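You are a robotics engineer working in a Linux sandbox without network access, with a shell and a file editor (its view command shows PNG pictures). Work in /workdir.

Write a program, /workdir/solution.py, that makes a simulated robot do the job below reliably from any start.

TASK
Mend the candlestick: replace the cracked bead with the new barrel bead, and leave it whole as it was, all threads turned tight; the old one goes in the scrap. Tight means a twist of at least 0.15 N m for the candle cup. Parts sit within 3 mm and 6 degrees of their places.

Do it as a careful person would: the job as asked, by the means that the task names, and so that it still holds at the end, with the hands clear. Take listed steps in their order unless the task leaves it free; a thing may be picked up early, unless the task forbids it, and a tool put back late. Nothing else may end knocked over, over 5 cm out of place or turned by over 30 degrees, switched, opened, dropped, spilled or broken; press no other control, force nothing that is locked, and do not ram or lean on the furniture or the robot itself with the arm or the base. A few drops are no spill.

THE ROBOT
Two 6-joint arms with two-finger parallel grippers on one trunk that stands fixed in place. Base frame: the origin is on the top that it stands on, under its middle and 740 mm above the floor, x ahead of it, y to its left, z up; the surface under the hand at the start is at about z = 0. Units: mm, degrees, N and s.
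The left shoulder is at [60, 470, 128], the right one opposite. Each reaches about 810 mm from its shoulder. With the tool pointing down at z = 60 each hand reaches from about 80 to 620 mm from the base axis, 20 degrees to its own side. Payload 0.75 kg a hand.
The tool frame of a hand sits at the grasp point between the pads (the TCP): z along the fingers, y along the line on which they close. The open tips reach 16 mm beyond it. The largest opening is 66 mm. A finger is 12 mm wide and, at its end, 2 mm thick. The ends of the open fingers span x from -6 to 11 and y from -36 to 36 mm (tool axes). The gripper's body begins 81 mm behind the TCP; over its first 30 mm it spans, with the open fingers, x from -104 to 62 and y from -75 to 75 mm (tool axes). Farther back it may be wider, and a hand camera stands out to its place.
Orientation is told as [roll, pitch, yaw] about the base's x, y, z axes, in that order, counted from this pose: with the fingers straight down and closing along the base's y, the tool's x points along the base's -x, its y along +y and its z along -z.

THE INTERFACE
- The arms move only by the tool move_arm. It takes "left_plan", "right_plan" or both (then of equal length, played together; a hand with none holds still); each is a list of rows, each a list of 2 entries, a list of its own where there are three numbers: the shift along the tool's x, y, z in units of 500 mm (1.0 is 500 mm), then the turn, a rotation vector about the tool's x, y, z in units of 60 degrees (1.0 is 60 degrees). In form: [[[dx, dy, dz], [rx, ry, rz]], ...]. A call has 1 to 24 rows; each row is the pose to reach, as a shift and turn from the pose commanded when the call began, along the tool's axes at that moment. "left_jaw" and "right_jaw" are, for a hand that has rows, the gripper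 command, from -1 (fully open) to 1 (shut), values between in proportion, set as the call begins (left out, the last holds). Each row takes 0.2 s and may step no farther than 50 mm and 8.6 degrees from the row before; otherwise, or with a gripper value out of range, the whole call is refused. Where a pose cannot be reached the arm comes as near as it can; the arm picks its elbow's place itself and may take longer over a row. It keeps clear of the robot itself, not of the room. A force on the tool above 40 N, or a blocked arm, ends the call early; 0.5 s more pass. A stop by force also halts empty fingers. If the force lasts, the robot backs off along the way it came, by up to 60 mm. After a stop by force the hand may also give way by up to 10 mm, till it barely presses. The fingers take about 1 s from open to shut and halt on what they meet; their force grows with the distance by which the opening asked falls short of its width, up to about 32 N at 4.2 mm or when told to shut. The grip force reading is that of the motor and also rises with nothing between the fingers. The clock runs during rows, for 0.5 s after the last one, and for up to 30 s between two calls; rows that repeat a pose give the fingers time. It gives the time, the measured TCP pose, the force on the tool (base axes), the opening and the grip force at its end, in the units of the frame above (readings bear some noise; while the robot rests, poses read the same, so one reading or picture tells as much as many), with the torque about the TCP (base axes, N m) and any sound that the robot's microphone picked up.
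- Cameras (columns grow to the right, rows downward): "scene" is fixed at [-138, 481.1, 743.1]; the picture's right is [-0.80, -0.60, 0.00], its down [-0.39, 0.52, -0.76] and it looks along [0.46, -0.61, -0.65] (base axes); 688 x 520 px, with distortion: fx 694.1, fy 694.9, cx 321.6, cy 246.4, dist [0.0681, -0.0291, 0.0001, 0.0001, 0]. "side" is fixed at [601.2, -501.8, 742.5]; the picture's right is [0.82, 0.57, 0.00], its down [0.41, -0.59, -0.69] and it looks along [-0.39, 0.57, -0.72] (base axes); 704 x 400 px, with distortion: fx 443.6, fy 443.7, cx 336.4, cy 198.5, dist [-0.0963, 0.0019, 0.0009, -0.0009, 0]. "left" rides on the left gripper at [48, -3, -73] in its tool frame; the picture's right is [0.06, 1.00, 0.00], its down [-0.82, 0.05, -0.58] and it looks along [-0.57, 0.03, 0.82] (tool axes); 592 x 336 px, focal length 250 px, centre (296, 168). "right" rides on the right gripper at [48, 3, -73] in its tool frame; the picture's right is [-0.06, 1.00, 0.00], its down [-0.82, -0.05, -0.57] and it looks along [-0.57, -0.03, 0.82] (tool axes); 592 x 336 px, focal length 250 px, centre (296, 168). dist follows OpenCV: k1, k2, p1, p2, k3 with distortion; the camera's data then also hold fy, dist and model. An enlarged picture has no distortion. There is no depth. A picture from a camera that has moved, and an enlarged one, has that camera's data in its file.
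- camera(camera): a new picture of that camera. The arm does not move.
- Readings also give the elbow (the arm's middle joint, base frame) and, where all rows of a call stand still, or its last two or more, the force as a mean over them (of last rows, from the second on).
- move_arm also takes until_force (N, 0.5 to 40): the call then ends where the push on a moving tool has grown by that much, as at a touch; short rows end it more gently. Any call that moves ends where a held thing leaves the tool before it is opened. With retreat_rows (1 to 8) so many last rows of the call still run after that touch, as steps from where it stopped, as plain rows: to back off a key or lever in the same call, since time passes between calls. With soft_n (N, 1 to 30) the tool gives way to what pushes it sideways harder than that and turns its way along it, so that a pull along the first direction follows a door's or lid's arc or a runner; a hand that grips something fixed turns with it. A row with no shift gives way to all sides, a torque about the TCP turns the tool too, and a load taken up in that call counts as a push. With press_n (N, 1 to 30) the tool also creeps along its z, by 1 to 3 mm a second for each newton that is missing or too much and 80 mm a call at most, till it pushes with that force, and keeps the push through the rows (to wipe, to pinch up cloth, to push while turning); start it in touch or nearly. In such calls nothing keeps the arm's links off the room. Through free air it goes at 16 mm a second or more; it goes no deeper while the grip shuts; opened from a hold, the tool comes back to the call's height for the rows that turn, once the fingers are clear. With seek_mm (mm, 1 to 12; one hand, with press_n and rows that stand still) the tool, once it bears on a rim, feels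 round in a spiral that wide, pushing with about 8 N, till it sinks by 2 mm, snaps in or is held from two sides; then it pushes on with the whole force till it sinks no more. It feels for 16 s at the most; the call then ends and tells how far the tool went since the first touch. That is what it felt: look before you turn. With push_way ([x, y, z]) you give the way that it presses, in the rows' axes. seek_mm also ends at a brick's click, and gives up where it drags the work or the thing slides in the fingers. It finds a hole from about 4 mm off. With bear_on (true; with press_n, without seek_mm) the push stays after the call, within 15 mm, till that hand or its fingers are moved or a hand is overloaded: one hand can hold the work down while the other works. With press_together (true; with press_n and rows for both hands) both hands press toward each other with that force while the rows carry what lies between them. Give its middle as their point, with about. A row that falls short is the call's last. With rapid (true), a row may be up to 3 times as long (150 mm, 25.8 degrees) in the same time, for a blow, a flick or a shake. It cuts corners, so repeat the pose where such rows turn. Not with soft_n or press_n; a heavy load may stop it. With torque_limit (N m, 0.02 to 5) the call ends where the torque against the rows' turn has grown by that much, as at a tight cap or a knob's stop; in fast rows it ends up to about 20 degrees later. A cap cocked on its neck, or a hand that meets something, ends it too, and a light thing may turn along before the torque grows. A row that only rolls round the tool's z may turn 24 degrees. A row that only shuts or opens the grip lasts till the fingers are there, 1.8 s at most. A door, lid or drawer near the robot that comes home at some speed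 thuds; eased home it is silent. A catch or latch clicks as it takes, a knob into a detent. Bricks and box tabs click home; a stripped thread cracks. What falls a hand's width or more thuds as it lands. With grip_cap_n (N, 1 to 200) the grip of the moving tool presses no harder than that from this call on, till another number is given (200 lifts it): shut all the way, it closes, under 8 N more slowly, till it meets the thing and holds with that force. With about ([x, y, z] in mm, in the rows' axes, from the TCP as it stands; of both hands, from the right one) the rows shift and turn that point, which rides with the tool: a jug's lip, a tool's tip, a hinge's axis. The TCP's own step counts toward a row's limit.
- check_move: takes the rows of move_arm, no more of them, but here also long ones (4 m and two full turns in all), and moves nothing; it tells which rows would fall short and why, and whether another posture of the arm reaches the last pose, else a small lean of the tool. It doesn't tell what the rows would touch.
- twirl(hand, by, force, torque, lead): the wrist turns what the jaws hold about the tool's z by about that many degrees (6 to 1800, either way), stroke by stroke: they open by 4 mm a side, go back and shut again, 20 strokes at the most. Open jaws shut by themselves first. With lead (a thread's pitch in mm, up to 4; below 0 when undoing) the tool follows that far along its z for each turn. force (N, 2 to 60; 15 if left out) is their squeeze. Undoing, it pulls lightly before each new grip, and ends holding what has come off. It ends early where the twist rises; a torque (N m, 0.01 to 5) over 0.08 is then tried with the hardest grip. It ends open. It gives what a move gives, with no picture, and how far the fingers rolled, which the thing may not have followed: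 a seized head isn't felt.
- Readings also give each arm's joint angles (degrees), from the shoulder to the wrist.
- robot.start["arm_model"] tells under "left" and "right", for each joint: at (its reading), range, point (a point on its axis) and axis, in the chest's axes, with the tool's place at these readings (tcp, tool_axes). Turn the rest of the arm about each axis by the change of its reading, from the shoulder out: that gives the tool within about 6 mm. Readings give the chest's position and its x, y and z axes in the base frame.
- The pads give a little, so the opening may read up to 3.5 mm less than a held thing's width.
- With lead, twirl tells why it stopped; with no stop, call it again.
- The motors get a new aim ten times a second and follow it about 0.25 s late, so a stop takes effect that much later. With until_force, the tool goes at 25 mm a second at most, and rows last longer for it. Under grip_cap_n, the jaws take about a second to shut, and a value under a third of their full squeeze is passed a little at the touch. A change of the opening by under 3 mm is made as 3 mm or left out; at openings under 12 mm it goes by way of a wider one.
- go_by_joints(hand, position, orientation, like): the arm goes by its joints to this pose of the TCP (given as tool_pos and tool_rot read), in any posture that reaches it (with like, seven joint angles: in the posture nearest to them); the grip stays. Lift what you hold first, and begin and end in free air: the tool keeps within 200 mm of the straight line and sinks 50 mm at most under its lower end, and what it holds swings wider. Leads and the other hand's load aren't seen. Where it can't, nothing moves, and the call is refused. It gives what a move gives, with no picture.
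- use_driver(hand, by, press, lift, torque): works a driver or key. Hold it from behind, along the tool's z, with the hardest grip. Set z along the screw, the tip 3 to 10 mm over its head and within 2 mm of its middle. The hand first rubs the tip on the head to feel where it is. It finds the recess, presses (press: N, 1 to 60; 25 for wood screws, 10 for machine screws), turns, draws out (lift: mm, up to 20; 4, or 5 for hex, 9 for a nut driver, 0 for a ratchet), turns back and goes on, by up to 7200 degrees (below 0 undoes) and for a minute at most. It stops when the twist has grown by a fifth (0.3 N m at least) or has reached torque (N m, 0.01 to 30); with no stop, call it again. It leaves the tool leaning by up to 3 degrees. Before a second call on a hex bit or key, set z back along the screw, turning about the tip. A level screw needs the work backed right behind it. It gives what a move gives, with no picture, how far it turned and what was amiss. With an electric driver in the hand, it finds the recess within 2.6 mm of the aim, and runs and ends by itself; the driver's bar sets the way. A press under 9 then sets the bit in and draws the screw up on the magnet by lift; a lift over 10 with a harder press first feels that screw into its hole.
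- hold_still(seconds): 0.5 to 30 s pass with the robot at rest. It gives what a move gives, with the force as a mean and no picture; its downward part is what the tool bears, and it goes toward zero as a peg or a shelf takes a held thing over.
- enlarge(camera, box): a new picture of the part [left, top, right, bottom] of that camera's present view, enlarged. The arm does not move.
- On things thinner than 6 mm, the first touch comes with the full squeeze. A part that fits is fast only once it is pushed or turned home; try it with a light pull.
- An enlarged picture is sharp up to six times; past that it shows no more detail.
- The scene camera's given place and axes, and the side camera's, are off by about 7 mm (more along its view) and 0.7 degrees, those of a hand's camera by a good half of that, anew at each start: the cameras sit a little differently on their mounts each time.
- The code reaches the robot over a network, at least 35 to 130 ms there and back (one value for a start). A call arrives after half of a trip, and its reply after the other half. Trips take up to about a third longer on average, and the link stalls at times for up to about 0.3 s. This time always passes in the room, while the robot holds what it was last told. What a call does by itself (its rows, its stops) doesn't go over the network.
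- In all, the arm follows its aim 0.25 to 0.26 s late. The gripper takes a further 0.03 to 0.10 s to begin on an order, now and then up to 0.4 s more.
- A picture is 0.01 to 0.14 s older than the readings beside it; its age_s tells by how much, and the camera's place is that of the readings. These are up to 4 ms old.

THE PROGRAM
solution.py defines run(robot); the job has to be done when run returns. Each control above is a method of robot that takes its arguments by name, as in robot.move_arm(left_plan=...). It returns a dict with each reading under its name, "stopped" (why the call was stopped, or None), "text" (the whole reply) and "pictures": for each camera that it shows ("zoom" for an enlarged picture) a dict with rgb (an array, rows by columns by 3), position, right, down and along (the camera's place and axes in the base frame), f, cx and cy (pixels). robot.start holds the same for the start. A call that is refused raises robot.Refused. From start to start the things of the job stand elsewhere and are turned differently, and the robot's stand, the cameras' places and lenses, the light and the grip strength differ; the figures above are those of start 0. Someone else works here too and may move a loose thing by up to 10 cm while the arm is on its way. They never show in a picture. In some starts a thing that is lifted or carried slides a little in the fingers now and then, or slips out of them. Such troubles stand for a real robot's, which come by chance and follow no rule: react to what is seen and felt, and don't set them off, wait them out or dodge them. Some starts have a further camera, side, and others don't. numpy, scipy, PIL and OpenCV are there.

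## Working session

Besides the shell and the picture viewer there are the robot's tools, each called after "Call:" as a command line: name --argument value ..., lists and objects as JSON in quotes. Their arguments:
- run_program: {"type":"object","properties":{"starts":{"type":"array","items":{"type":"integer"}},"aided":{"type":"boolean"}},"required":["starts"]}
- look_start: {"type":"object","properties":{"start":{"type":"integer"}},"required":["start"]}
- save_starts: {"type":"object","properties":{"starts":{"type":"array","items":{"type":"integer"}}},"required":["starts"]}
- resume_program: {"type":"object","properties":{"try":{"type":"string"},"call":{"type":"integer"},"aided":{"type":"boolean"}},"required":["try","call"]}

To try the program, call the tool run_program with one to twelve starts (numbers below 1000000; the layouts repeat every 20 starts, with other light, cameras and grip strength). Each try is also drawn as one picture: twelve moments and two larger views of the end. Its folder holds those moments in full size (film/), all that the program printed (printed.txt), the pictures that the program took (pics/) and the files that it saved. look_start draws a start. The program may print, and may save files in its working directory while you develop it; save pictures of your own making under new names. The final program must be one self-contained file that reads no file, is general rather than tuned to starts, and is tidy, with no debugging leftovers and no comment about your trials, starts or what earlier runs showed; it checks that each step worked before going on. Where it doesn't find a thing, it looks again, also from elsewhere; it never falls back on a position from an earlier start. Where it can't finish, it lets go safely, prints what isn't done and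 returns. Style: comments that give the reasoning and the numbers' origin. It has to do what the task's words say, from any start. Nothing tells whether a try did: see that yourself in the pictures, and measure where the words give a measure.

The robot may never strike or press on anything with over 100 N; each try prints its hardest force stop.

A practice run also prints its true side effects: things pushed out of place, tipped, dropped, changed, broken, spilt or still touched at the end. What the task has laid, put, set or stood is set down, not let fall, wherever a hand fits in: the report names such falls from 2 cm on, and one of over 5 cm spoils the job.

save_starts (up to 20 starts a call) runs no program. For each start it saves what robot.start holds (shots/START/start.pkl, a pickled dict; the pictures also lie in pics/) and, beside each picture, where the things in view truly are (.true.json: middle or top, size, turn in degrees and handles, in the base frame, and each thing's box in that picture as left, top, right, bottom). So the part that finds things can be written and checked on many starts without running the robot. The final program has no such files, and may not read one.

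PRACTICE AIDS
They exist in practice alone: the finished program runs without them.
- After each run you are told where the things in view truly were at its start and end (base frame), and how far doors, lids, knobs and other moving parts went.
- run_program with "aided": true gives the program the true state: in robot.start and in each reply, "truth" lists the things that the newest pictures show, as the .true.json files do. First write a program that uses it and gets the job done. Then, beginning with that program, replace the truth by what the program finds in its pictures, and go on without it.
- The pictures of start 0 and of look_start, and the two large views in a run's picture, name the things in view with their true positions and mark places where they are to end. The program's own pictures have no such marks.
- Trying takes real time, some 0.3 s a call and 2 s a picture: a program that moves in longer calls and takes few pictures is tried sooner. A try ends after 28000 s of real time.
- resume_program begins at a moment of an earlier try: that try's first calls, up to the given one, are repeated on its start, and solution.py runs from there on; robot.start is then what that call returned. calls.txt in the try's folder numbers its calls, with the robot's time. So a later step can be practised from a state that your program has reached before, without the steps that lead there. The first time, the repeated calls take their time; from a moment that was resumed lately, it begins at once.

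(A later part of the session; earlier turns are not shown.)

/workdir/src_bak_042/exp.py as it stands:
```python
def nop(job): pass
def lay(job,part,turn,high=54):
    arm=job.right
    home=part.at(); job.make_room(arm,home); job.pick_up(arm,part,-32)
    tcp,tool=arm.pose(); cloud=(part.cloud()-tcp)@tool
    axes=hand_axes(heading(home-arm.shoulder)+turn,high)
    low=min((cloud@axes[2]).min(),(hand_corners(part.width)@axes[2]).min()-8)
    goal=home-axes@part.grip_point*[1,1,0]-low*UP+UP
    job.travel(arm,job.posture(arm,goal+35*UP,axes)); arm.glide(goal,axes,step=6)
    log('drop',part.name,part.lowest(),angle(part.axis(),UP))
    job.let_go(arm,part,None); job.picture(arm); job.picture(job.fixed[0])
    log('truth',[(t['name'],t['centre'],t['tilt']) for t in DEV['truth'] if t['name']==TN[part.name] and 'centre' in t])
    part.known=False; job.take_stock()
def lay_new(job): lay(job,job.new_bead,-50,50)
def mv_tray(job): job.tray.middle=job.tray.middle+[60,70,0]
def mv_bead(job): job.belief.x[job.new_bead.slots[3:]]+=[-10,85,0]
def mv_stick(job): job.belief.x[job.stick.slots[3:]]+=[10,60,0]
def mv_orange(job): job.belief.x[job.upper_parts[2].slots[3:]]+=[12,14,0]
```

```bash
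cd /workdir && for r in runs/0[2345]*_start*/log.txt; do if grep -q '\] twist' $r; then l=$(grep -E '^\[[0-9 ]*\] lean ' $r | tail -1 | cut -d']' -f2); case "$l" in " lean 0 "*) ;; *) echo "$r $l"; grep '\] twist' $r | awk '{printf "%s ",$5}'; echo; grep '\] twist' $r | tail -1;  grep '\] rise' $r | tail -2;; esac; fi; done; echo; for r in runs/051*/log.txt; do  grep '\] twist' $r | awk '{printf "%s ",$5}'; echo; done;  grep -h "truth \[(" runs/023_start1/log.txt runs/024_start9/log.txt runs/025_start1/log.txt | cut -c1-220 | awk 'NR%3==0' | head -50
```

```text
runs/020_start4/log.txt 
-0.03 0.17 0.18 0.23 0.27 0.27 
[395 550] twist 99.26 0.27
runs/021_start0/log.txt 
-0.11 0.12 0.19 0.19 0.18 0.25 0.19 0.19 0.24 0.22 0.25 0.26 0.14 0.29 0.31 0.33 
[549 873] twist -127.47 0.33
runs/021_start9/log.txt 
-0.06 0.20 0.24 0.30 0.29 
[385 582] twist 101.01 0.29
runs/023_start1/log.txt  lean 34 60
0.03 -0.02 0.10 -0.03 0.03 0.03 0.07 0.02 -0.04 0.07 0.04 0.09 0.13 -0.02 0.02 0.04 0.01 0.05 -0.07 0.04 0.04 0.15 0.15 0.21 0.11 0.02 0.21 0.21 0.17 0.15 
[188 283] twist 60.00 0.15 0.09 12.80 [-4.7  3.9 -2.6]
runs/025_start1/log.txt  lean 15 30
0.10 0.15 0.10 0.08 0.15 -0.02 0.11 0.07 0.25 0.10 0.11 0.24 0.30 0.27 0.23 0.25 0.37 0.43 
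[134 213] twist 6.00 0.43 0.21 0.00 [-2.7  1.3 -0.7]
[87 155] rise -0.02 0.34
[139 218] rise -0.47 0.00
runs/027_start31/log.txt  lean 20 30
-0.01 0.05 0.11 0.11 0.26 0.02 0.06 0.20 0.15 0.10 0.05 0.12 0.23 0.24 0.24 0.20 0.25 0.31 0.29 0.29 0.30 0.41 
[589 976] twist -6.00 0.41 0.21 0.00 [-0.8  0.2 -0.4]
[535 912] rise 0.09 0.33
[594 980] rise -0.47 0.00
runs/034_start41/log.txt  lean 15 30
0.08 0.15 0.06 0.16 0.15 0.03 0.10 0.09 0.22 0.22 0.12 0.28 0.22 0.28 0.35 0.27 0.36 
[534 896] twist -6.00 0.36 0.20 0.00 [-0.5 -0.3 -0.5]
[491 847] rise -0.15 0.33
[539 900] rise 0.00 0.00
runs/034_start54/log.txt  lean 20 30
-0.00 0.11 0.12 0.01 0.10 0.10 0.04 0.10 0.14 0.09 -0.01 0.07 0.11 0.11 0.09 -0.00 0.07 0.12 0.12 0.09 0.01 0.07 0.15 0.14 0.22 0.05 0.06 0.11 0.05 0.19 0.03 0.05 0.09 0.04 0.12 0.07 0.06 0.04 0.07 0.20 -0.00 0.04 0.08 0.10 0.18 0.02 0.02 0.11 0.10 0.07 0.04 0.06 0.07 0.07 0.07 0.08 0.10 0.12 0.15 0.22 0.04 0.13 0.14 0.25 0.21 0.19 0.30 0.40 0.36 0.35 
[707 1115] twist 30.00 0.35 0.19 0.00 [-1.8  0.9 -1.6]
[670 1071] rise -0.19 0.00
[712 1120] rise -0.67 0.00
runs/040_start74/log.txt  lean 20 30
0.02 0.05 0.07 0.04 0.03 0.06 0.07 0.11 0.22 0.14 0.12 0.18 0.18 0.24 0.30 0.20 0.38 
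[540 901] twist -6.00 0.38 0.21 0.00 [-0.6 -0.6 -1.1]
[492 846] rise 0.03 0.32
[545 905] rise -0.99 0.00
runs/048_start214/log.txt  lean 20 30
0.02 0.06 0.12 0.11 0.10 0.07 0.06 0.08 0.09 0.16 -0.02 0.03 0.10 0.03 0.13 0.05 0.11 0.11 0.14 0.16 0.04 0.04 0.04 0.05 0.17 -0.00 0.10 0.08 0.07 0.10 0.05 0.11 0.06 0.09 0.10 -0.06 0.02 0.05 0.06 0.07 0.01 0.05 0.09 0.07 0.10 0.03 0.09 0.14 0.07 0.15 0.04 0.07 0.20 0.03 0.19 0.02 -0.01 0.10 0.09 0.14 0.24 0.12 0.22 0.30 0.32 0.25 0.20 0.24 0.38 0.40 0.38 
[709 1072] twist 30.00 0.38 0.19 0.00 [-1.6  1.5 -0.5]
[674 1031] rise -1.61 0.00
[714 1076] rise -0.51 0.00
runs/048_start94/log.txt  lean 20 30
0.03 0.04 0.22 0.07 0.20 0.04 0.07 0.23 0.22 0.30 0.06 0.14 0.31 0.32 0.40 0.22 
[940 1643] twist -18.00 0.22 0.21 0.00 [-0.4  0.3  0.1]
[898 1594] rise -1.94 0.32
[945 1647] rise -0.55 0.00
runs/051_start114/log.txt  lean 20 30
0.02 0.07 0.11 0.08 0.20 0.09 0.11 0.14 0.20 0.13 0.19 0.23 0.24 0.33 0.36 0.30 
[579 968] twist -18.00 0.30 0.19 0.00 [-0.8 -0.9  0.4]
[536 915] rise 0.41 0.33 [ 0.5 -0.8  1.1]
[587 973] rise 0.01 0.00 [0.0 0.4]

0.16 0.09 0.14 0.12 0.12 0.11 0.10 0.10 0.12 0.13 0.10 0.15 0.18 0.18 0.22 0.24 0.24 0.28 0.33 0.33 0.37 
0.12 0.13 0.12 0.08 0.13 0.16 0.16 0.12 0.10 0.16 0.16 0.15 0.19 0.19 0.24 0.24 0.24 0.31 0.35 0.41 0.42 
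0.14 0.12 0.13 0.13 0.08 0.11 0.14 0.11 0.14 0.13 0.14 0.19 0.19 0.20 0.24 0.21 0.30 0.30 0.31 0.38 0.38 
0.08 0.09 0.09 0.07 0.08 0.07 0.06 0.10 0.09 0.12 0.16 0.15 0.17 0.19 0.18 0.26 0.23 0.26 0.27 0.31 0.33 
0.11 0.10 0.09 0.10 0.14 0.05 0.08 0.09 0.10 0.12 0.12 0.15 0.12 0.16 0.19 0.21 0.18 0.23 0.24 0.27 0.31 0.34 0.37 
0.02 0.07 0.11 0.08 0.20 0.09 0.11 0.14 0.20 0.13 0.19 0.23 0.24 0.33 0.36 0.30 
0.06 0.08 0.10 0.10 0.09 0.08 0.09 0.12 0.11 0.13 0.11 0.14 0.17 0.20 0.19 0.18 0.20 0.25 0.30 0.34 0.36 0.43 
0.09 0.09 0.11 0.14 0.15 0.11 0.12 0.09 0.10 0.12 0.14 0.16 0.14 0.20 0.21 0.21 0.24 0.24 0.28 0.30 0.35 0.37 
0.06 0.05 0.07 0.13 0.10 0.16 0.12 0.09 0.12 0.12 0.13 0.15 0.08 0.13 0.14 0.15 0.18 0.16 0.19 0.23 0.30 0.32 0.33 0.40 
0.10 0.06 0.07 0.11 0.10 0.10 0.08 0.09 0.08 0.08 0.10 0.13 0.17 0.18 0.20 0.21 0.22 0.21 0.22 0.28 0.33 0.35 0.40 

0.07 0.10 0.14 0.13 0.08 0.08 0.06 0.06 0.09 0.09 0.08 0.12 0.16 0.16 0.16 0.19 0.20 0.24 0.27 0.30 0.33 0.36 
[41 72]       truth [('andle cup', 355.0, 10.0, 188.0, -90.0, 0), ('tick foot', 355.0, 10.0, 88.0, -90.0, 0)]
[51 88]       truth [('andle cup', 356.0, 10.0, 188.0, 31.0, 0), ('tick foot', 356.0, 10.0, 88.0, -89.0, 0)]
[70 123]       truth [('andle cup', 357.0, 10.0, 189.0, -76.0, 0), ('tick foot', 357.0, 10.0, 88.0, -88.0, 0)]
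[80 137]       truth [('andle cup', 357.0, 10.0, 189.0, 43.0, 0), ('tick foot', 357.0, 10.0, 88.0, -88.0, 0)]
[89 149]       truth [('andle cup', 357.0, 11.0, 189.0, -16.0, 0), ('tick foot', 357.0, 10.0, 88.0, -88.0, 0)]
[95 158]       truth [('andle cup', 357.0, 10.0, 189.0, -77.0, 0), ('tick foot', 357.0, 10.0, 88.0, -88.0, 0)]
[107 175]       truth [('andle cup', 357.0, 10.0, 189.0, -97.0, 0), ('tick foot', 357.0, 10.0, 88.0, -88.0, 0)]
[113 184]       truth [('andle cup', 357.0, 11.0, 189.0, -157.0, 0), ('tick foot', 357.0, 11.0, 88.0, -88.0, 0)]
[121 198]       truth [('andle cup', 357.0, 11.0, 188.0, 164.0, 0), ('tick foot', 357.0, 11.0, 88.0, -88.0, 0)]
[131 210]       truth [('andle cup', 357.0, 11.0, 188.0, 124.0, 0), ('tick foot', 357.0, 11.0, 88.0, -88.0, 0)]
[137 219]       truth [('andle cup', 357.0, 11.0, 188.0, 63.0, 0), ('tick foot', 357.0, 11.0, 88.0, -88.0, 0)]
[144 230]       truth [('andle cup', 357.0, 11.0, 188.0, 44.0, 0), ('tick foot', 357.0, 11.0, 88.0, -88.0, 0)]
[153 242]       truth [('andle cup', 357.0, 11.0, 188.0, -16.0, 0), ('tick foot', 357.0, 11.0, 88.0, -88.0, 0)]
[157 246]       truth [('andle cup', 357.0, 11.0, 188.0, -36.0, 0), ('tick foot', 357.0, 11.0, 88.0, -88.0, 0)]
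[162 251]       truth [('andle cup', 357.0, 11.0, 188.0, -76.0, 0), ('tick foot', 357.0, 11.0, 88.0, -88.0, 0)]
[168 260]       truth [('andle cup', 357.0, 11.0, 188.0, -76.0, 0), ('tick foot', 357.0, 11.0, 88.0, -88.0, 0)]
[176 269]       truth [('andle cup', 354.0, 14.0, 188.0, -114.0, 0), ('tick foot', 354.0, 14.0, 88.0, -93.0, 0)]
[180 274]       truth [('andle cup', 353.0, 15.0, 188.0, -134.0, 0), ('tick foot', 353.0, 15.0, 88.0, -95.0, 0)]
[185 278]       truth [('andle cup', 353.0, 15.0, 188.0, -146.0, 0), ('tick foot', 353.0, 15.0, 88.0, -95.0, 0)]
[189 283]       truth [('andle cup', 353.0, 15.0, 188.0, -148.0, 0), ('tick foot', 353.0, 15.0, 88.0, -95.0, 0)]
[36 62]       truth [('andle cup', 305.0, -90.0, 188.0, -90.0, 0), ('tick foot', 305.0, -90.0, 88.0, -90.0, 0)]
[47 74]       truth [('andle cup', 305.0, -90.0, 188.0, -80.0, 0), ('tick foot', 305.0, -90.0, 88.0, -90.0, 0)]
[52 79]       truth [('andle cup', 305.0, -90.0, 188.0, -50.0, 0), ('tick foot', 305.0, -90.0, 88.0, -90.0, 0)]
[58 84]       truth [('andle cup', 305.0, -90.0, 188.0, 31.0, 0), ('tick foot', 305.0, -90.0, 88.0, -90.0, 0)]
[63 89]       truth [('andle cup', 305.0, -90.0, 188.0, 47.0, 0), ('tick foot', 305.0, -90.0, 88.0, -90.0, 0)]
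[68 93]       truth [('andle cup', 305.0, -90.0, 188.0, 12.0, 0), ('tick foot', 305.0, -90.0, 88.0, -90.0, 0)]
[73 97]       truth [('andle cup', 305.0, -90.0, 188.0, -27.0, 0), ('tick foot', 305.0, -90.0, 88.0, -90.0, 0)]
[78 102]       truth [('andle cup', 305.0, -90.0, 188.0, -57.0, 0), ('tick foot', 305.0, -90.0, 88.0, -90.0, 0)]
[83 106]       truth [('andle cup', 305.0, -90.0, 188.0, -86.0, 0), ('tick foot', 305.0, -90.0, 88.0, -90.0, 0)]
[88 110]       truth [('andle cup', 305.0, -90.0, 188.0, -115.0, 0), ('tick foot', 305.0, -90.0, 88.0, -90.0, 0)]
[93 114]       truth [('andle cup', 305.0, -90.0, 188.0, -143.0, 0), ('tick foot', 305.0, -90.0, 88.0, -90.0, 0)]
[98 119]       truth [('andle cup', 305.0, -90.0, 188.0, -84.0, 0), ('tick foot', 305.0, -90.0, 88.0, -90.0, 0)]
[105 126]       truth [('andle cup', 305.0, -90.0, 188.0, -23.0, 0), ('tick foot', 305.0, -90.0, 88.0, -90.0, 0)]
[114 136]       truth [('andle cup', 305.0, -90.0, 188.0, -57.0, 0), ('tick foot', 305.0, -90.0, 88.0, -90.0, 0)]
[119 140]       truth [('andle cup', 305.0, -90.0, 188.0, -97.0, 0), ('tick foot', 305.0, -90.0, 88.0, -90.0, 0)]
[124 144]       truth [('andle cup', 305.0, -90.0, 188.0, -133.0, 0), ('tick foot', 305.0, -90.0, 88.0, -90.0, 0)]
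[129 149]       truth [('andle cup', 306.0, -91.0, 188.0, -141.0, 0), ('tick foot', 306.0, -91.0, 88.0, -91.0, 0)]
[142 165]       truth [('andle cup', 309.0, -91.0, 188.0, -24.0, 0), ('tick foot', 309.0, -91.0, 88.0, -94.0, 0)]
[153 176]       truth [('andle cup', 309.0, -91.0, 188.0, -47.0, 0), ('tick foot', 309.0, -91.0, 88.0, -94.0, 0)]
[158 180]       truth [('andle cup', 309.0, -91.0, 188.0, -96.0, 0), ('tick foot', 309.0, -91.0, 88.0, -94.0, 0)]
[163 184]       truth [('andle cup', 309.0, -91.0, 188.0, -123.0, 0), ('tick foot', 309.0, -91.0, 88.0, -94.0, 0)]
[168 190]       truth [('andle cup', 309.0, -91.0, 188.0, -129.0, 0), ('tick foot', 309.0, -91.0, 88.0, -94.0, 0)]
[41 72]       truth [('andle cup', 355.0, 10.0, 188.0, -90.0, 0), ('tick foot', 355.0, 10.0, 88.0, -90.0, 0)]
[56 102]       truth [('andle cup', 359.0, 10.0, 188.0, 151.0, 0), ('tick foot', 359.0, 10.0, 88.0, -86.0, 0)]
[65 116]       truth [('andle cup', 359.0, 10.0, 189.0, -88.0, 0), ('tick foot', 359.0, 10.0, 88.0, -86.0, 0)]
[78 139]       truth [('andle cup', 359.0, 10.0, 188.0, 161.0, 0), ('tick foot', 359.0, 10.0, 88.0, -86.0, 0)]
[89 158]       truth [('andle cup', 359.0, 10.0, 188.0, 42.0, 0), ('tick foot', 359.0, 10.0, 88.0, -86.0, 0)]
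[107 180]       truth [('andle cup', 359.0, 10.0, 188.0, -18.0, 0), ('tick foot', 359.0, 10.0, 88.0, -86.0, 0)]
[119 194]       truth [('andle cup', 359.0, 10.0, 188.0, -77.0, 0), ('tick foot', 359.0, 10.0, 88.0, -86.0, 0)]
[139 218]       truth [('andle cup', 358.0, 12.0, 188.0, -171.0, 0), ('tick foot', 358.0, 12.0, 88.0, -89.0, 0)]
```

```bash
cd /workdir && cat src/c_arm.py
```

```text
# ---------------------------------------------------------------- the arms

JOINTS = [0, 1, 3, 4, 5, 6]        # the interface lists a seventh, which is locked
FULL_OPENING = 66.0
FULL_GRIP = 200.0                  # the cap on the grip's force that lifts any cap


class Arm:
    """One arm: where it truly is, and how to make it go where it should."""

    def __init__(self, robot, belief, name):
        self.robot, self.belief, self.name, self.gains = robot, belief, name, np.ones(3)
        self.side = 1 if name == 'left' else -1
        model, start = robot.start['arm_model'][name], robot.start
        chest, chest_axes = np.array(start['chest position']), squared_up(start['chest axes'])
        self.zero = np.array(model['at'])[JOINTS] * DEG
        self.limits = np.array(model['range'])[JOINTS] * DEG
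        self.pivots = chest + np.array(model['point'])[JOINTS] @ chest_axes.T
        self.hinges = unit(np.array(model['axis'])[JOINTS] @ chest_axes.T)
        self.zero_pose = chest + chest_axes @ model['tcp'], chest_axes @ squared_up(model['tool_axes'])
        self.shoulder = self.pivots[1]
        # The hand's camera in tool axes, as the interface gives it.
        self.lens = np.array([47.7, -2.85 * self.side, -73.1])
        self.lens_axes = squared_up([[0.06 * self.side, 0.9982, 0], [-0.8165, 0.049 * self.side, -0.5752],
                                     [-0.574, 0.0345 * self.side, 0.818]])
        # Why the readings are off: the joints' zeros (most at the wrist), bending
        # under weight, how the arm stands, how the camera sits, and a small
        # remainder that is new at every pose.
        self.offsets = belief.add(np.array([1, 0.7, 0.7, 3, 2.5, 2]) * DEG)
        self.bending = belief.add(np.array([0.02, 0.25, 0.4, 1, 1, 0.02]) * DEG)
        self.stand = belief.add([0.5 * DEG] * 3 + [3] * 3)
        self.mount = belief.add([0.45 * DEG] * 3 + [6] * 3)
        self.remainder = belief.add([0.08 * DEG] * 3 + [0.3] * 3)
        # Why a joint rests off its command (degrees): sag per unit of load, half
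        # the width of its friction band, that band's growth with the arm's reach,
        # and a drifting rest. These starting values are refined at every move.
        self.lag = np.array([[0, 0.28, 0, 0], [0.44, 0.02, 0.31, 0], [0.38, 0.16, 0.17, 0],
                             [1.3, 0.15, 0, 0], [0.8, 0.17, 0, 0], [0, 0.2, 0, 0]]) * DEG
        self.lag_cov = np.tile(np.diag(np.array([0.05, 0.06, 0.03, 0.3]) * DEG) ** 2, (6, 1, 1))
        self.q, self.bias, self.way = self.zero.copy(), np.zeros(6), np.zeros(6)
        self.jaw, self.other, self.pose_key = -1.0, None, None
        self.read(start)
        self.command = self.command_for(self.q, self.way)

    # -- kinematics

    def chain(self, q):
        """TCP, tool axes, and each joint's point and axis, at these joint angles."""
        turn, shift, pivots, hinges = np.eye(3), np.zeros(3), np.empty((6, 3)), np.empty((6, 3))
        for j in range(6):
            pivots[j], hinges[j] = turn @ self.pivots[j] + shift, turn @ self.hinges[j]
            turn = turn @ rotation(self.hinges[j] * (q[j] - self.zero[j]))
            shift = pivots[j] - turn @ self.pivots[j]
        return turn @ self.zero_pose[0] + shift, turn @ self.zero_pose[1], pivots, hinges

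    def solve(self, tcp, tool, q):
        """Joint angles near q that give a pose, and by how many mm they miss it."""
        q = q.copy()
        for _ in range(40):
            at, axes, pivots, hinges = self.chain(q)
            miss = np.r_[tcp - at, 200 * rotvec(tool @ axes.T)]
            if norm(miss) < 0.01:
                break
            jacobian = np.vstack([np.cross(hinges, at - pivots).T, 200 * hinges.T])
            step = np.linalg.solve(jacobian.T @ jacobian + 4 * np.eye(6), jacobian.T @ miss)
            q += step * min(1, 0.3 / abs(step).max())
        return q, norm(miss)

    def weight_on(self, q):
        """The arm's own weight on each joint, in units of a 300 mm lever."""
        tcp, _, pivots, hinges = self.chain(q)
        lever = np.cross(UP, hinges)
        return sum(share * ((point - pivots) * lever).sum(1) * (np.arange(6) <= last)
                   for point, share, last in ((pivots[2], 0.3, 1), (pivots[4], 0.7, 2), (tcp, 0.7, 4))) / -300

    def true_chain(self, q):
        x = self.belief.x
        tcp, tool, pivots, hinges = self.chain(q + x[self.offsets] + x[self.bending] * self.weight_on(q))
        turn = rotation(x[self.stand[:3]])
        shift = self.shoulder + x[self.stand[3:]] - turn @ self.shoulder
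        return turn @ tcp + shift, turn @ tool, pivots @ turn.T + shift, hinges @ turn.T

    def readings_for(self, tcp, tool, near):
        """The joint readings at which the hand truly has this pose, and by how much they miss."""
        x = self.belief.x
        turn = rotation(x[self.stand[:3]])
        q, miss = self.solve(self.shoulder + turn.T @ (tcp - self.shoulder - x[self.stand[3:]]),
                             turn.T @ tool, near + x[self.offsets])
        return q - x[self.offsets] - x[self.bending] * self.weight_on(q - x[self.offsets]), miss

    def posture(self, tcp, tool, elbow=22):
        """Readings for a pose, elbow up and wrist bent down; None if it is out of easy reach.

        The straighter the elbow, the less exactly the hand follows, so fine work asks for more bend.
        """
        bearing = heading(tcp - 150 * tool[:, 2] - self.shoulder)
        roll = (heading(np.cross(tool[:, 1], UP)) - bearing + 180) % 360 - 180
        q, miss = self.readings_for(tcp, tool, np.array([-self.side * bearing, 0, 85, 0, 60, self.side * roll]) * DEG)
        return q if miss < 0.5 and self.easy(q) and q[2] > elbow * DEG else None

    def easy(self, q):
        """Off the joints' stops, neither elbow nor wrist straight, and not folded onto the arm's own foot."""
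        return ((q > self.limits[:, 0] + 4 * DEG).all() and (q < self.limits[:, 1] - 4 * DEG).all()
                and 22 * DEG < q[2] < 160 * DEG and q[4] > 12 * DEG and abs(q[3]) < 100 * DEG)

    def pose(self):
        """The true TCP and tool axes, as far as is known."""
        key = self.q.tobytes() + self.belief.x[self.offsets[0]:self.remainder[-1] + 1].tobytes()
        if key != self.pose_key:
            tcp, tool, _, _ = self.true_chain(self.q)
            x = self.belief.x[self.remainder]
            self.pose_key, self.pose_now = key, (tcp + x[3:], rotation(x[:3]) @ tool)
        return self.pose_now

    def twists(self):
        """How the tool's pose depends on the belief."""
        tcp, _, pivots, hinges = self.true_chain(self.q)
        joints = np.vstack([hinges.T, np.cross(pivots, hinges).T])
        return self.belief.spread(
            np.r_[self.offsets, self.bending, self.stand, self.remainder],
            np.hstack([joints, joints * self.weight_on(self.q), turns_about(self.shoulder), shifts_along(),
                       turns_about(tcp), shifts_along()]))

    def camera_pose(self, view=None):
        tcp, tool = self.pose()
        x = self.belief.x[self.mount]
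        return tcp + tool @ (self.lens + x[3:]), tool @ rotation(x[:3]) @ self.lens_axes

    def camera_twists(self, view):
        tool = self.pose()[1]
        mount = np.hstack([turns_about(view.place, tool), shifts_along(tool)])
        return self.twists() + self.belief.spread(self.mount, mount)

    # -- readings

    def read(self, reply):
        self.reply, self.opening = reply, reply[self.name + '_grip_width']
        told = self.solve(np.array(reply[self.name + '_tool_pos']), from_rpy(*reply[self.name + '_tool_rot']),
                          np.array(reply[self.name + '_joint angles'])[JOINTS] * DEG)[0]
        if abs(told + self.bias - self.q).max() > 0.5 * DEG:
            self.belief.reset(self.remainder, 0, [0.08 * DEG] * 3 + [0.3] * 3)
            self.belief.widen(self.offsets, 0.01 * DEG)
        self.q = told + self.bias

    def read_view(self, view):
        """A picture carries the camera's place, which is a fresher reading of the arm."""
        tool = view.given_axes @ self.lens_axes.T
        q = self.solve(view.given_place - tool @ self.lens, tool, self.q)[0]
        note('reread', self, q)
        self.q, self.bias = q, self.bias + 0.25 * (q - self.q)

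    def twist(self):
        """Torque (N m) about the vertical, from the last joint alone, as the others' friction is far greater.

        It is above zero when turning clockwise is resisted.
        """
        along = self.chain(self.q)[1][:, 2]
        return along @ self.reply[self.name + '_ft_torque'] / along[2]

    # -- moving

    def lag_terms(self, q, way):
        weight = self.weight_on(q)
        return np.c_[weight, -way, -way * abs(weight[1]), np.ones(6)]

    def command_for(self, q, way):
        """The command at which the joints come to rest at q, each arriving the given way (-1, 0, 1)."""
        return q - (self.lag * self.lag_terms(q, way)).sum(1)

    def learn_lag(self):
        terms = self.lag_terms(self.q, self.way)
        self.lag_cov[:, 3, 3] += (0.04 * DEG) ** 2
        for j in np.flatnonzero(self.way):
            spread = self.lag_cov[j] @ terms[j]
            gain = spread / (terms[j] @ spread + (0.1 * DEG) ** 2)
            self.lag[j] += gain * (self.q[j] - self.command[j] - self.lag[j] @ terms[j])
            self.lag_cov[j] -= np.outer(gain, spread)

    def take_reply(self, reply):
        self.read(reply)
        self.other.read(reply)
        note('move', self, reply)

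    def anchor(self):
        """Rows count from the commanded pose, which isn't told at the start or after a stop: sets it outright."""
        self.way = np.zeros(6)
        self.command = self.command_for(self.q, self.way)
        tcp, tool = self.chain(self.command)[:2]
        try:
            self.take_reply(self.robot.go_by_joints(hand=self.name, position=tcp.tolist(), orientation=to_rpy(tool),
                                                    like=np.insert(self.command / DEG, 2, 0).tolist()))
        except self.robot.Refused:
            self.lag_cov[:, 3, 3] += (0.5 * DEG) ** 2

    def send(self, commands, **options):
        """Plays commanded joint angles as rows."""
        for first in range(0, len(commands), 24):
            tcp, tool = self.chain(self.command)[:2]
            rows = []
            for q in commands[first:first + 24]:
                at, axes = self.chain(q)[:2]
                rows.append([(tool.T @ (at - tcp) / 500).tolist(), (rotvec(tool.T @ axes) / (60 * DEG)).tolist()])
            reply = self.robot.move_arm(**{self.name + '_plan': rows, self.name + '_jaw': self.jaw}, **options)
            self.command = q
            self.take_reply(reply)
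            if reply['stopped'] or 'short by' in reply['text']:
                self.anchor()
                raise Setback('the %s arm was stopped: %s' % (self.name, reply['stopped'] or 'out of reach'))

    def follow(self, path, free=True):
        """Goes through joint readings, one a row, leading each joint by its friction band."""
        commands, last = [], self.q
        for q in path:
            moves = abs(q - last) > 0.06 * DEG
            self.way = np.where(moves, np.sign(q - last), self.way)
            last = np.where(moves, q, last)
            commands.append(self.command_for(q, self.way))
        self.send(self.paced(commands + commands[-1:]))
        if free:
            self.learn_lag()

    def paced(self, commands):
        """Splits steps that would pass a row's limits of 50 mm and 8.6 degrees."""
        out, last = [], self.command
        for q in commands:
            (a, a_axes), (b, b_axes) = self.chain(last)[:2], self.chain(q)[:2]
            count = int(max(norm(b - a) / 44, norm(rotvec(a_axes.T @ b_axes)) / (7.5 * DEG))) + 1
            out += [last + (q - last) * k / count for k in range(1, count + 1)]
            last = q
        return out

    def swing(self, postures):
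        """Goes through postures by the joints, easing in and out of each so as not to cut corners."""
        path = []
        for a, b in zip([self.q] + postures, postures):
            count = int(max(norm(self.chain(b)[0] - self.chain(a)[0]) / 30, abs(b - a).max() / (5.5 * DEG))) + 2
            t = np.arange(1, count + 1) / count
            path += [a + (b - a) * k for k in 0.3 * t + 0.7 * t * t * (3 - 2 * t)]
        self.follow(path)

    def glide(self, tcp, tool, step=10, free=True):
        """Goes along a straight line, slowing at the end so as not to overshoot."""
        at, axes = self.pose()
        remainder = at - self.true_chain(self.q)[0]
        turn = rotvec(tool @ axes.T)
        length, left = max(norm(tcp - at), 120 * norm(turn)), [0.0, 1.0]
        while left[-1] < length:
            left.append(left[-1] + min(step, left[-1] + 1))
        path = [self.q]
        for t in 1 - np.array(left[-2::-1]) / left[-1]:
            q, miss = self.readings_for(at + t * (tcp - at) - remainder, rotation(t * turn) @ axes, path[-1])
            if miss > 0.5:
                raise Setback('the %s arm cannot reach that far' % self.name)
            path.append(q)
        self.follow(path[1:], free)

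    def shift(self, by, **options):
        tcp, tool = self.pose()
        self.glide(tcp + by, tool, **options)

    def settle(self, tcp, tool, within, tries=3):
        """Goes to a pose and corrects it until it is met within so many mm, sideways; height may be twice as far off."""
        for _ in range(tries):
            self.glide(tcp, tool)
            if norm((self.pose()[0] - tcp) * [1, 1, 0.5]) < within:
                break

    def relax(self, q=None):
        """Sets each command in the middle of its friction band, so that the arm neither creeps nor pushes."""
        self.way = np.zeros(6)
        self.send(self.paced([self.command_for(self.q if q is None else q, self.way)]))

    def press_down(self, depth):
        """Aims some mm below what the hand rests on; the soft arm then presses with about 1.3 N a mm."""
        tcp, tool = self.true_chain(self.q)[:2]
        self.relax(self.readings_for(tcp - depth * UP, tool, self.q)[0])

    def roll_to(self, angle):
        """Turns the last joint alone to an angle in degrees; such rows may step 24 degrees."""
        goal = np.r_[self.command[:5], angle * DEG]
        count = int(abs(goal[5] - self.command[5]) / (23 * DEG)) + 1
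        self.send([self.command + (goal - self.command) * min(k / count, 1) for k in range(1, count + 2)])

    def open_to(self, opening):
        """Sets the opening for the next move."""
        self.jaw = float(np.clip(1 - 2 * opening / FULL_OPENING, -1, 1))

    def set_jaws(self, opening, squeeze=FULL_GRIP):
        """Opens or shuts the jaws where the hand stands."""
        self.open_to(opening)
        self.send([self.command], grip_cap_n=squeeze)
```

View /workdir/runs/052_start128/film.png

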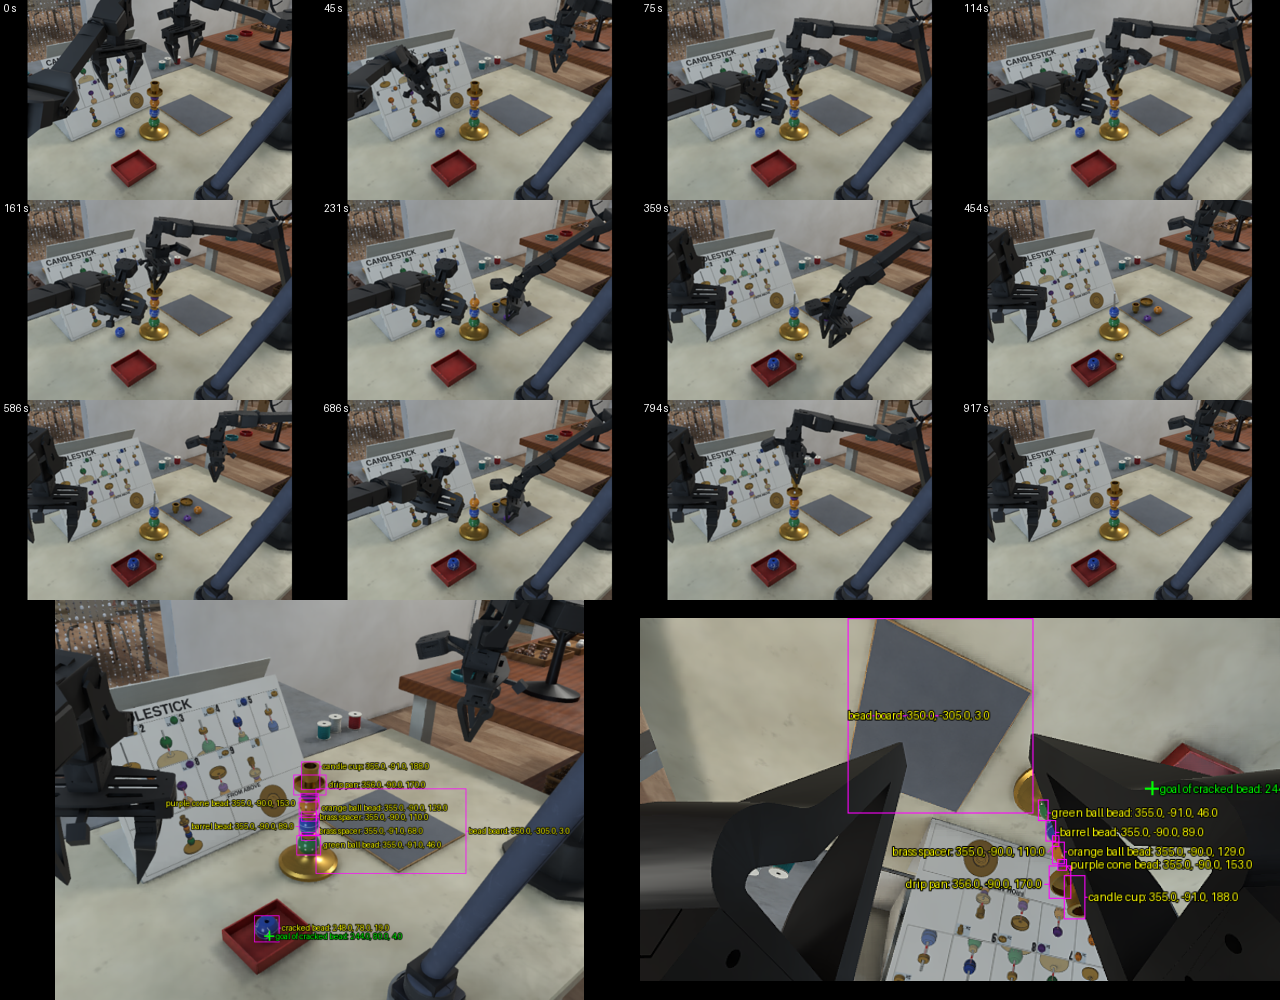

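```bash
cd /workdir && awk '{c=substr($4,1,1); if (NR>225) printf "%s%s:%.0f ",c,$1,$2}' runs/052_start128/calls.txt; echo; ls runs/052_start128/pics | grep png | grep -v zoom | tr '\n' ' '; cat mk.sh
```

```text
m226:341 m227:343 e228:343 e229:343 m230:347 m231:349 m232:350 m233:352 e234:352 e235:352 m236:356 m237:359 e238:359 m239:360 m240:361 m241:364 e242:364 e243:364 e244:364 e245:364 c246:365 c247:365 c248:365 c249:365 e250:365 e251:365 m252:368 m253:370 e254:370 e255:370 m256:380 m257:382 e258:382 m259:384 m260:387 e261:387 e262:387 m263:401 m264:402 e265:402 m266:403 m267:403 m268:406 m269:411 e270:411 e271:411 e272:411 e273:412 m274:420 e275:420 m276:421 m277:421 m278:427 e279:427 e280:427 e281:427 e282:427 c283:427 c284:427 c285:427 c286:428 e287:428 m288:430 e289:430 e290:430 m291:437 c292:437 c293:437 c294:437 c295:437 e296:437 m297:439 m298:442 e299:442 e300:442 m301:452 m302:454 c303:454 c304:454 c305:454 c306:454 e307:454 e308:454 m309:456 m310:460 e311:460 e312:460 m313:476 m314:478 e315:478 e316:478 m317:480 m318:484 e319:484 e320:484 m321:503 m322:505 e323:505 m324:508 m325:511 e326:511 e327:511 m328:523 m329:525 c330:525 c331:525 c332:525 c333:525 e334:526 e335:526 m336:528 m337:531 e338:531 e339:531 m340:544 m341:546 c342:546 c343:546 c344:546 c345:546 e346:546 e347:547 m348:549 m349:552 e350:552 e351:552 m352:564 m353:566 e354:566 e355:566 m356:568 m357:571 e358:572 e359:572 m360:586 m361:588 e362:588 e363:588 m364:590 m365:593 e366:593 e367:593 m368:604 m369:606 e370:606 m371:608 m372:610 m373:611 m374:613 e375:613 m376:618 m377:621 m378:621 e379:622 e380:622 m381:624 m382:625 m383:626 m384:627 m385:629 e386:629 e387:629 m388:632 m389:634 m390:635 m391:637 e392:637 e393:637 m394:643 e395:643 m396:645 m397:647 m398:648 m399:649 m400:651 m401:653 e402:653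 m403:658 m404:659 e405:659 e406:659 m407:661 m408:662 m409:664 m410:665 m411:667 e412:667 e413:667 m414:670 m415:671 m416:672 m417:674 e418:674 e419:674 m420:679 e421:679 m422:681 m423:683 m424:684 m425:686 m426:687 m427:689 e428:689 m429:692 e430:692 e431:692 m432:694 m433:695 m434:696 m435:698 m436:700 e437:700 e438:700 m439:702 m440:703 m441:704 m442:707 e443:707 e444:707 m445:712 e446:712 m447:714 m448:715 m449:717 m450:719 e451:719 m452:723 e453:723 e454:723 m455:725 m456:727 e457:727 e458:727 m459:729 m460:730 m461:732 e462:732 e463:732 m464:739 m465:742 e466:742 m467:744 m468:744 m469:747 m470:752 e471:752 e472:753 e473:753 e474:753 c475:753 c476:753 c477:753 c478:753 e479:754 e480:754 m481:756 m482:759 e483:759 e484:759 m485:781 m486:783 e487:783 m488:785 m489:786 m490:788 m491:790 e492:790 m493:794 m494:797 m495:798 e496:798 e497:798 m498:800 m499:802 e500:802 e501:802 m502:803 e503:803 e504:803 m505:807 e506:807 m507:808 m508:810 m509:812 e510:812 m511:814 m512:815 m513:816 m514:818 m515:818 m516:822 m517:823 m518:824 m519:827 e520:827 m521:828 m522:829 m523:831 m524:832 m525:835 m526:836 m527:837 m528:841 e529:841 m530:842 m531:843 m532:844 m533:848 m534:848 m535:849 m536:853 e537:853 m538:854 m539:855 m540:857 m541:858 m542:861 m543:862 m544:863 m545:865 m546:867 e547:867 e548:867 e549:867 e550:867 m551:869 e552:869 m553:871 m554:873 m555:875 e556:875 m557:876 m558:877 m559:878 m560:879 m561:880 m562:881 m563:882 m564:882 m565:884 m566:884 m567:885 m568:886 m569:887 m570:888 m571:889 m572:890 m573:891 m574:892 m575:893 m576:894 m577:895 m578:896 m579:897 m580:898 m581:899 m582:900 m583:901 m584:902 m585:902 m586:904 m587:906 e588:907 e589:907 e590:907 e591:907 m592:911 e593:911 m594:913 e595:914 e596:914 e597:914 e598:914 e599:914 e600:914 m601:915 m602:917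 m603:917 
000_left.png 000_right.png 000_scene.png 000_side.png 036_scene.png 037_side.png 038_left.png 039_right.png 235_right.png 283_scene.png 284_side.png 285_left.png 286_right.png 322_scene.png 323_side.png 324_left.png 325_right.png 331_scene.png 332_side.png 333_left.png 334_right.png 342_scene.png 343_side.png 344_left.png 345_right.png 371_scene.png 372_side.png 373_left.png 374_right.png 383_scene.png 384_side.png 385_left.png 386_right.png 521_scene.png 522_side.png 523_left.png 524_right.png #!/bin/bash
# ./mk.sh [RUN CALL] [STOP]
cd /workdir; cat src/[a-e]_*.py src/dev.py src/exp.py > solution.py
if [ -n "$2" ]; then echo "RESUME=('$1',$2)" >> solution.py; else echo "RESUME=None" >> solution.py; fi
echo "STOP='$STOP'" >> solution.py
echo "EXTRA=dict($EXTRA)" >> solution.py
python3 -m py_compile solution.py
```

```bash
cd /workdir && cat mont.py | head -20; ls runs/052_start128/pics/*.png | awk -F/ '{n=substr($4,1,3)+0; if (n>=272 && n<=352) print}' > /tmp/l.txt; wc -l /tmp/l.txt; python3 mont.py 8 190 $(cat /tmp/l.txt)
```

```text
import sys,cv2,numpy as np
def mont(files,out,cols=3,w=None,label=True):
    ims=[cv2.imread(f) if isinstance(f,str) else f for f in files]
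    if w: ims=[cv2.resize(i,(w,int(i.shape[0]*w/i.shape[1])),interpolation=cv2.INTER_AREA) for i in ims]
    H=max(i.shape[0] for i in ims);W=max(i.shape[1] for i in ims)
    rows=(len(ims)+cols-1)//cols
    o=np.zeros((rows*H,min(cols,len(ims))*W,3),np.uint8)
    for k,i in enumerate(ims):
        r,c=divmod(k,cols); o[r*H:r*H+i.shape[0],c*W:c*W+i.shape[1]]=i
        if label and isinstance(files[k],str): cv2.putText(o,files[k].split('/')[-1][:-4],(c*W+3,r*H+14),0,0.5,(0,255,255),1)
    cv2.imwrite(out,o)
if __name__=='__main__':
    mont(sys.argv[3:],'v/m.png',int(sys.argv[1]),int(sys.argv[2]) or None)
48 /tmp/l.txt
```

View /workdir/v/m.png

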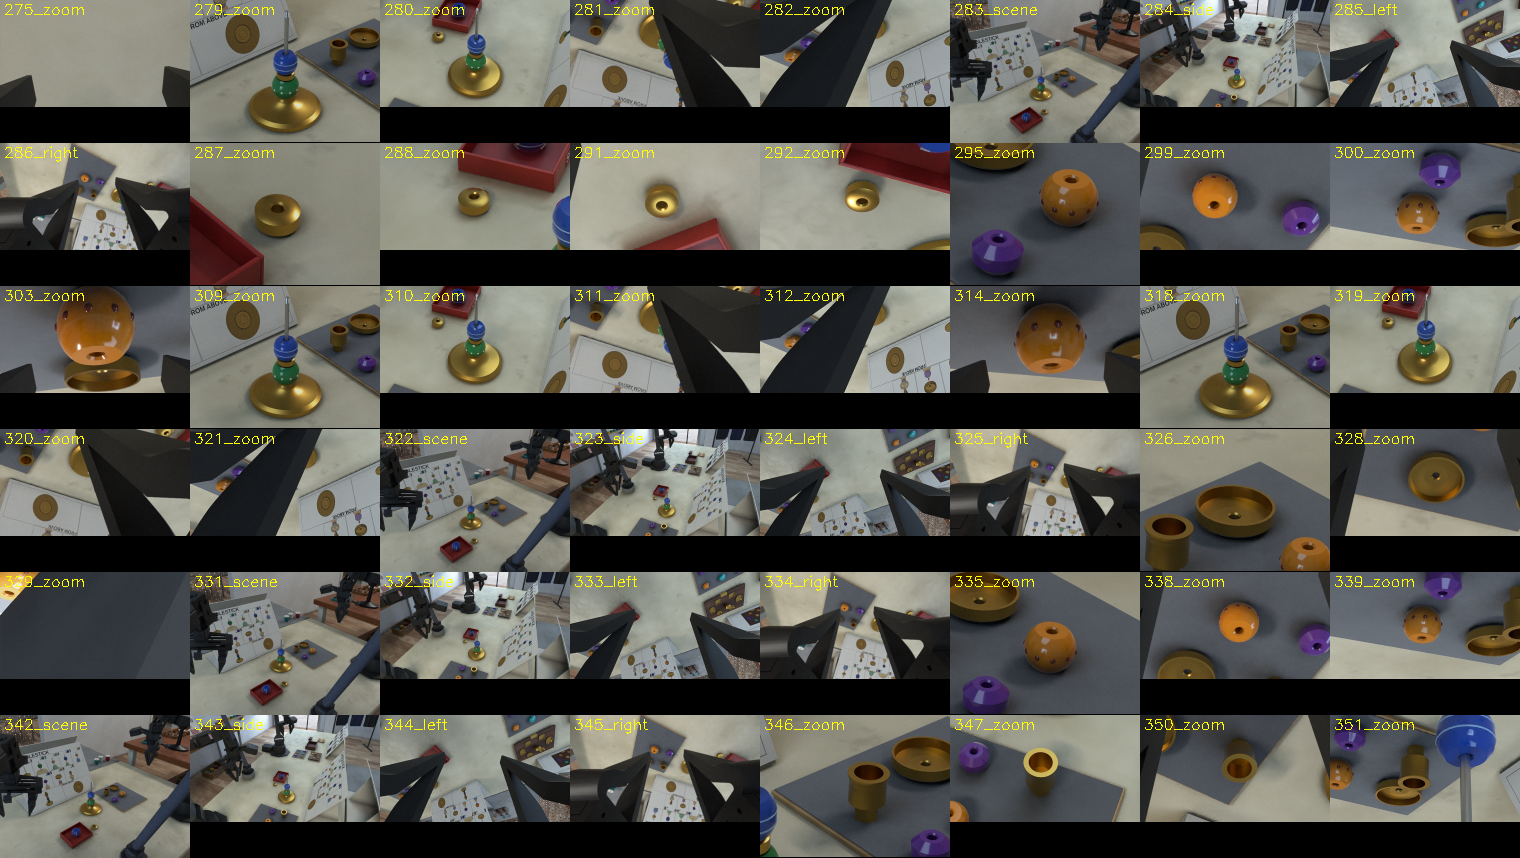

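Call:
save_starts --starts '[128]'

```text
shots/128: start.pkl, pics/000_scene.true.json, pics/000_right.true.json, pics/000_left.true.json, pics/000_side.true.json
```

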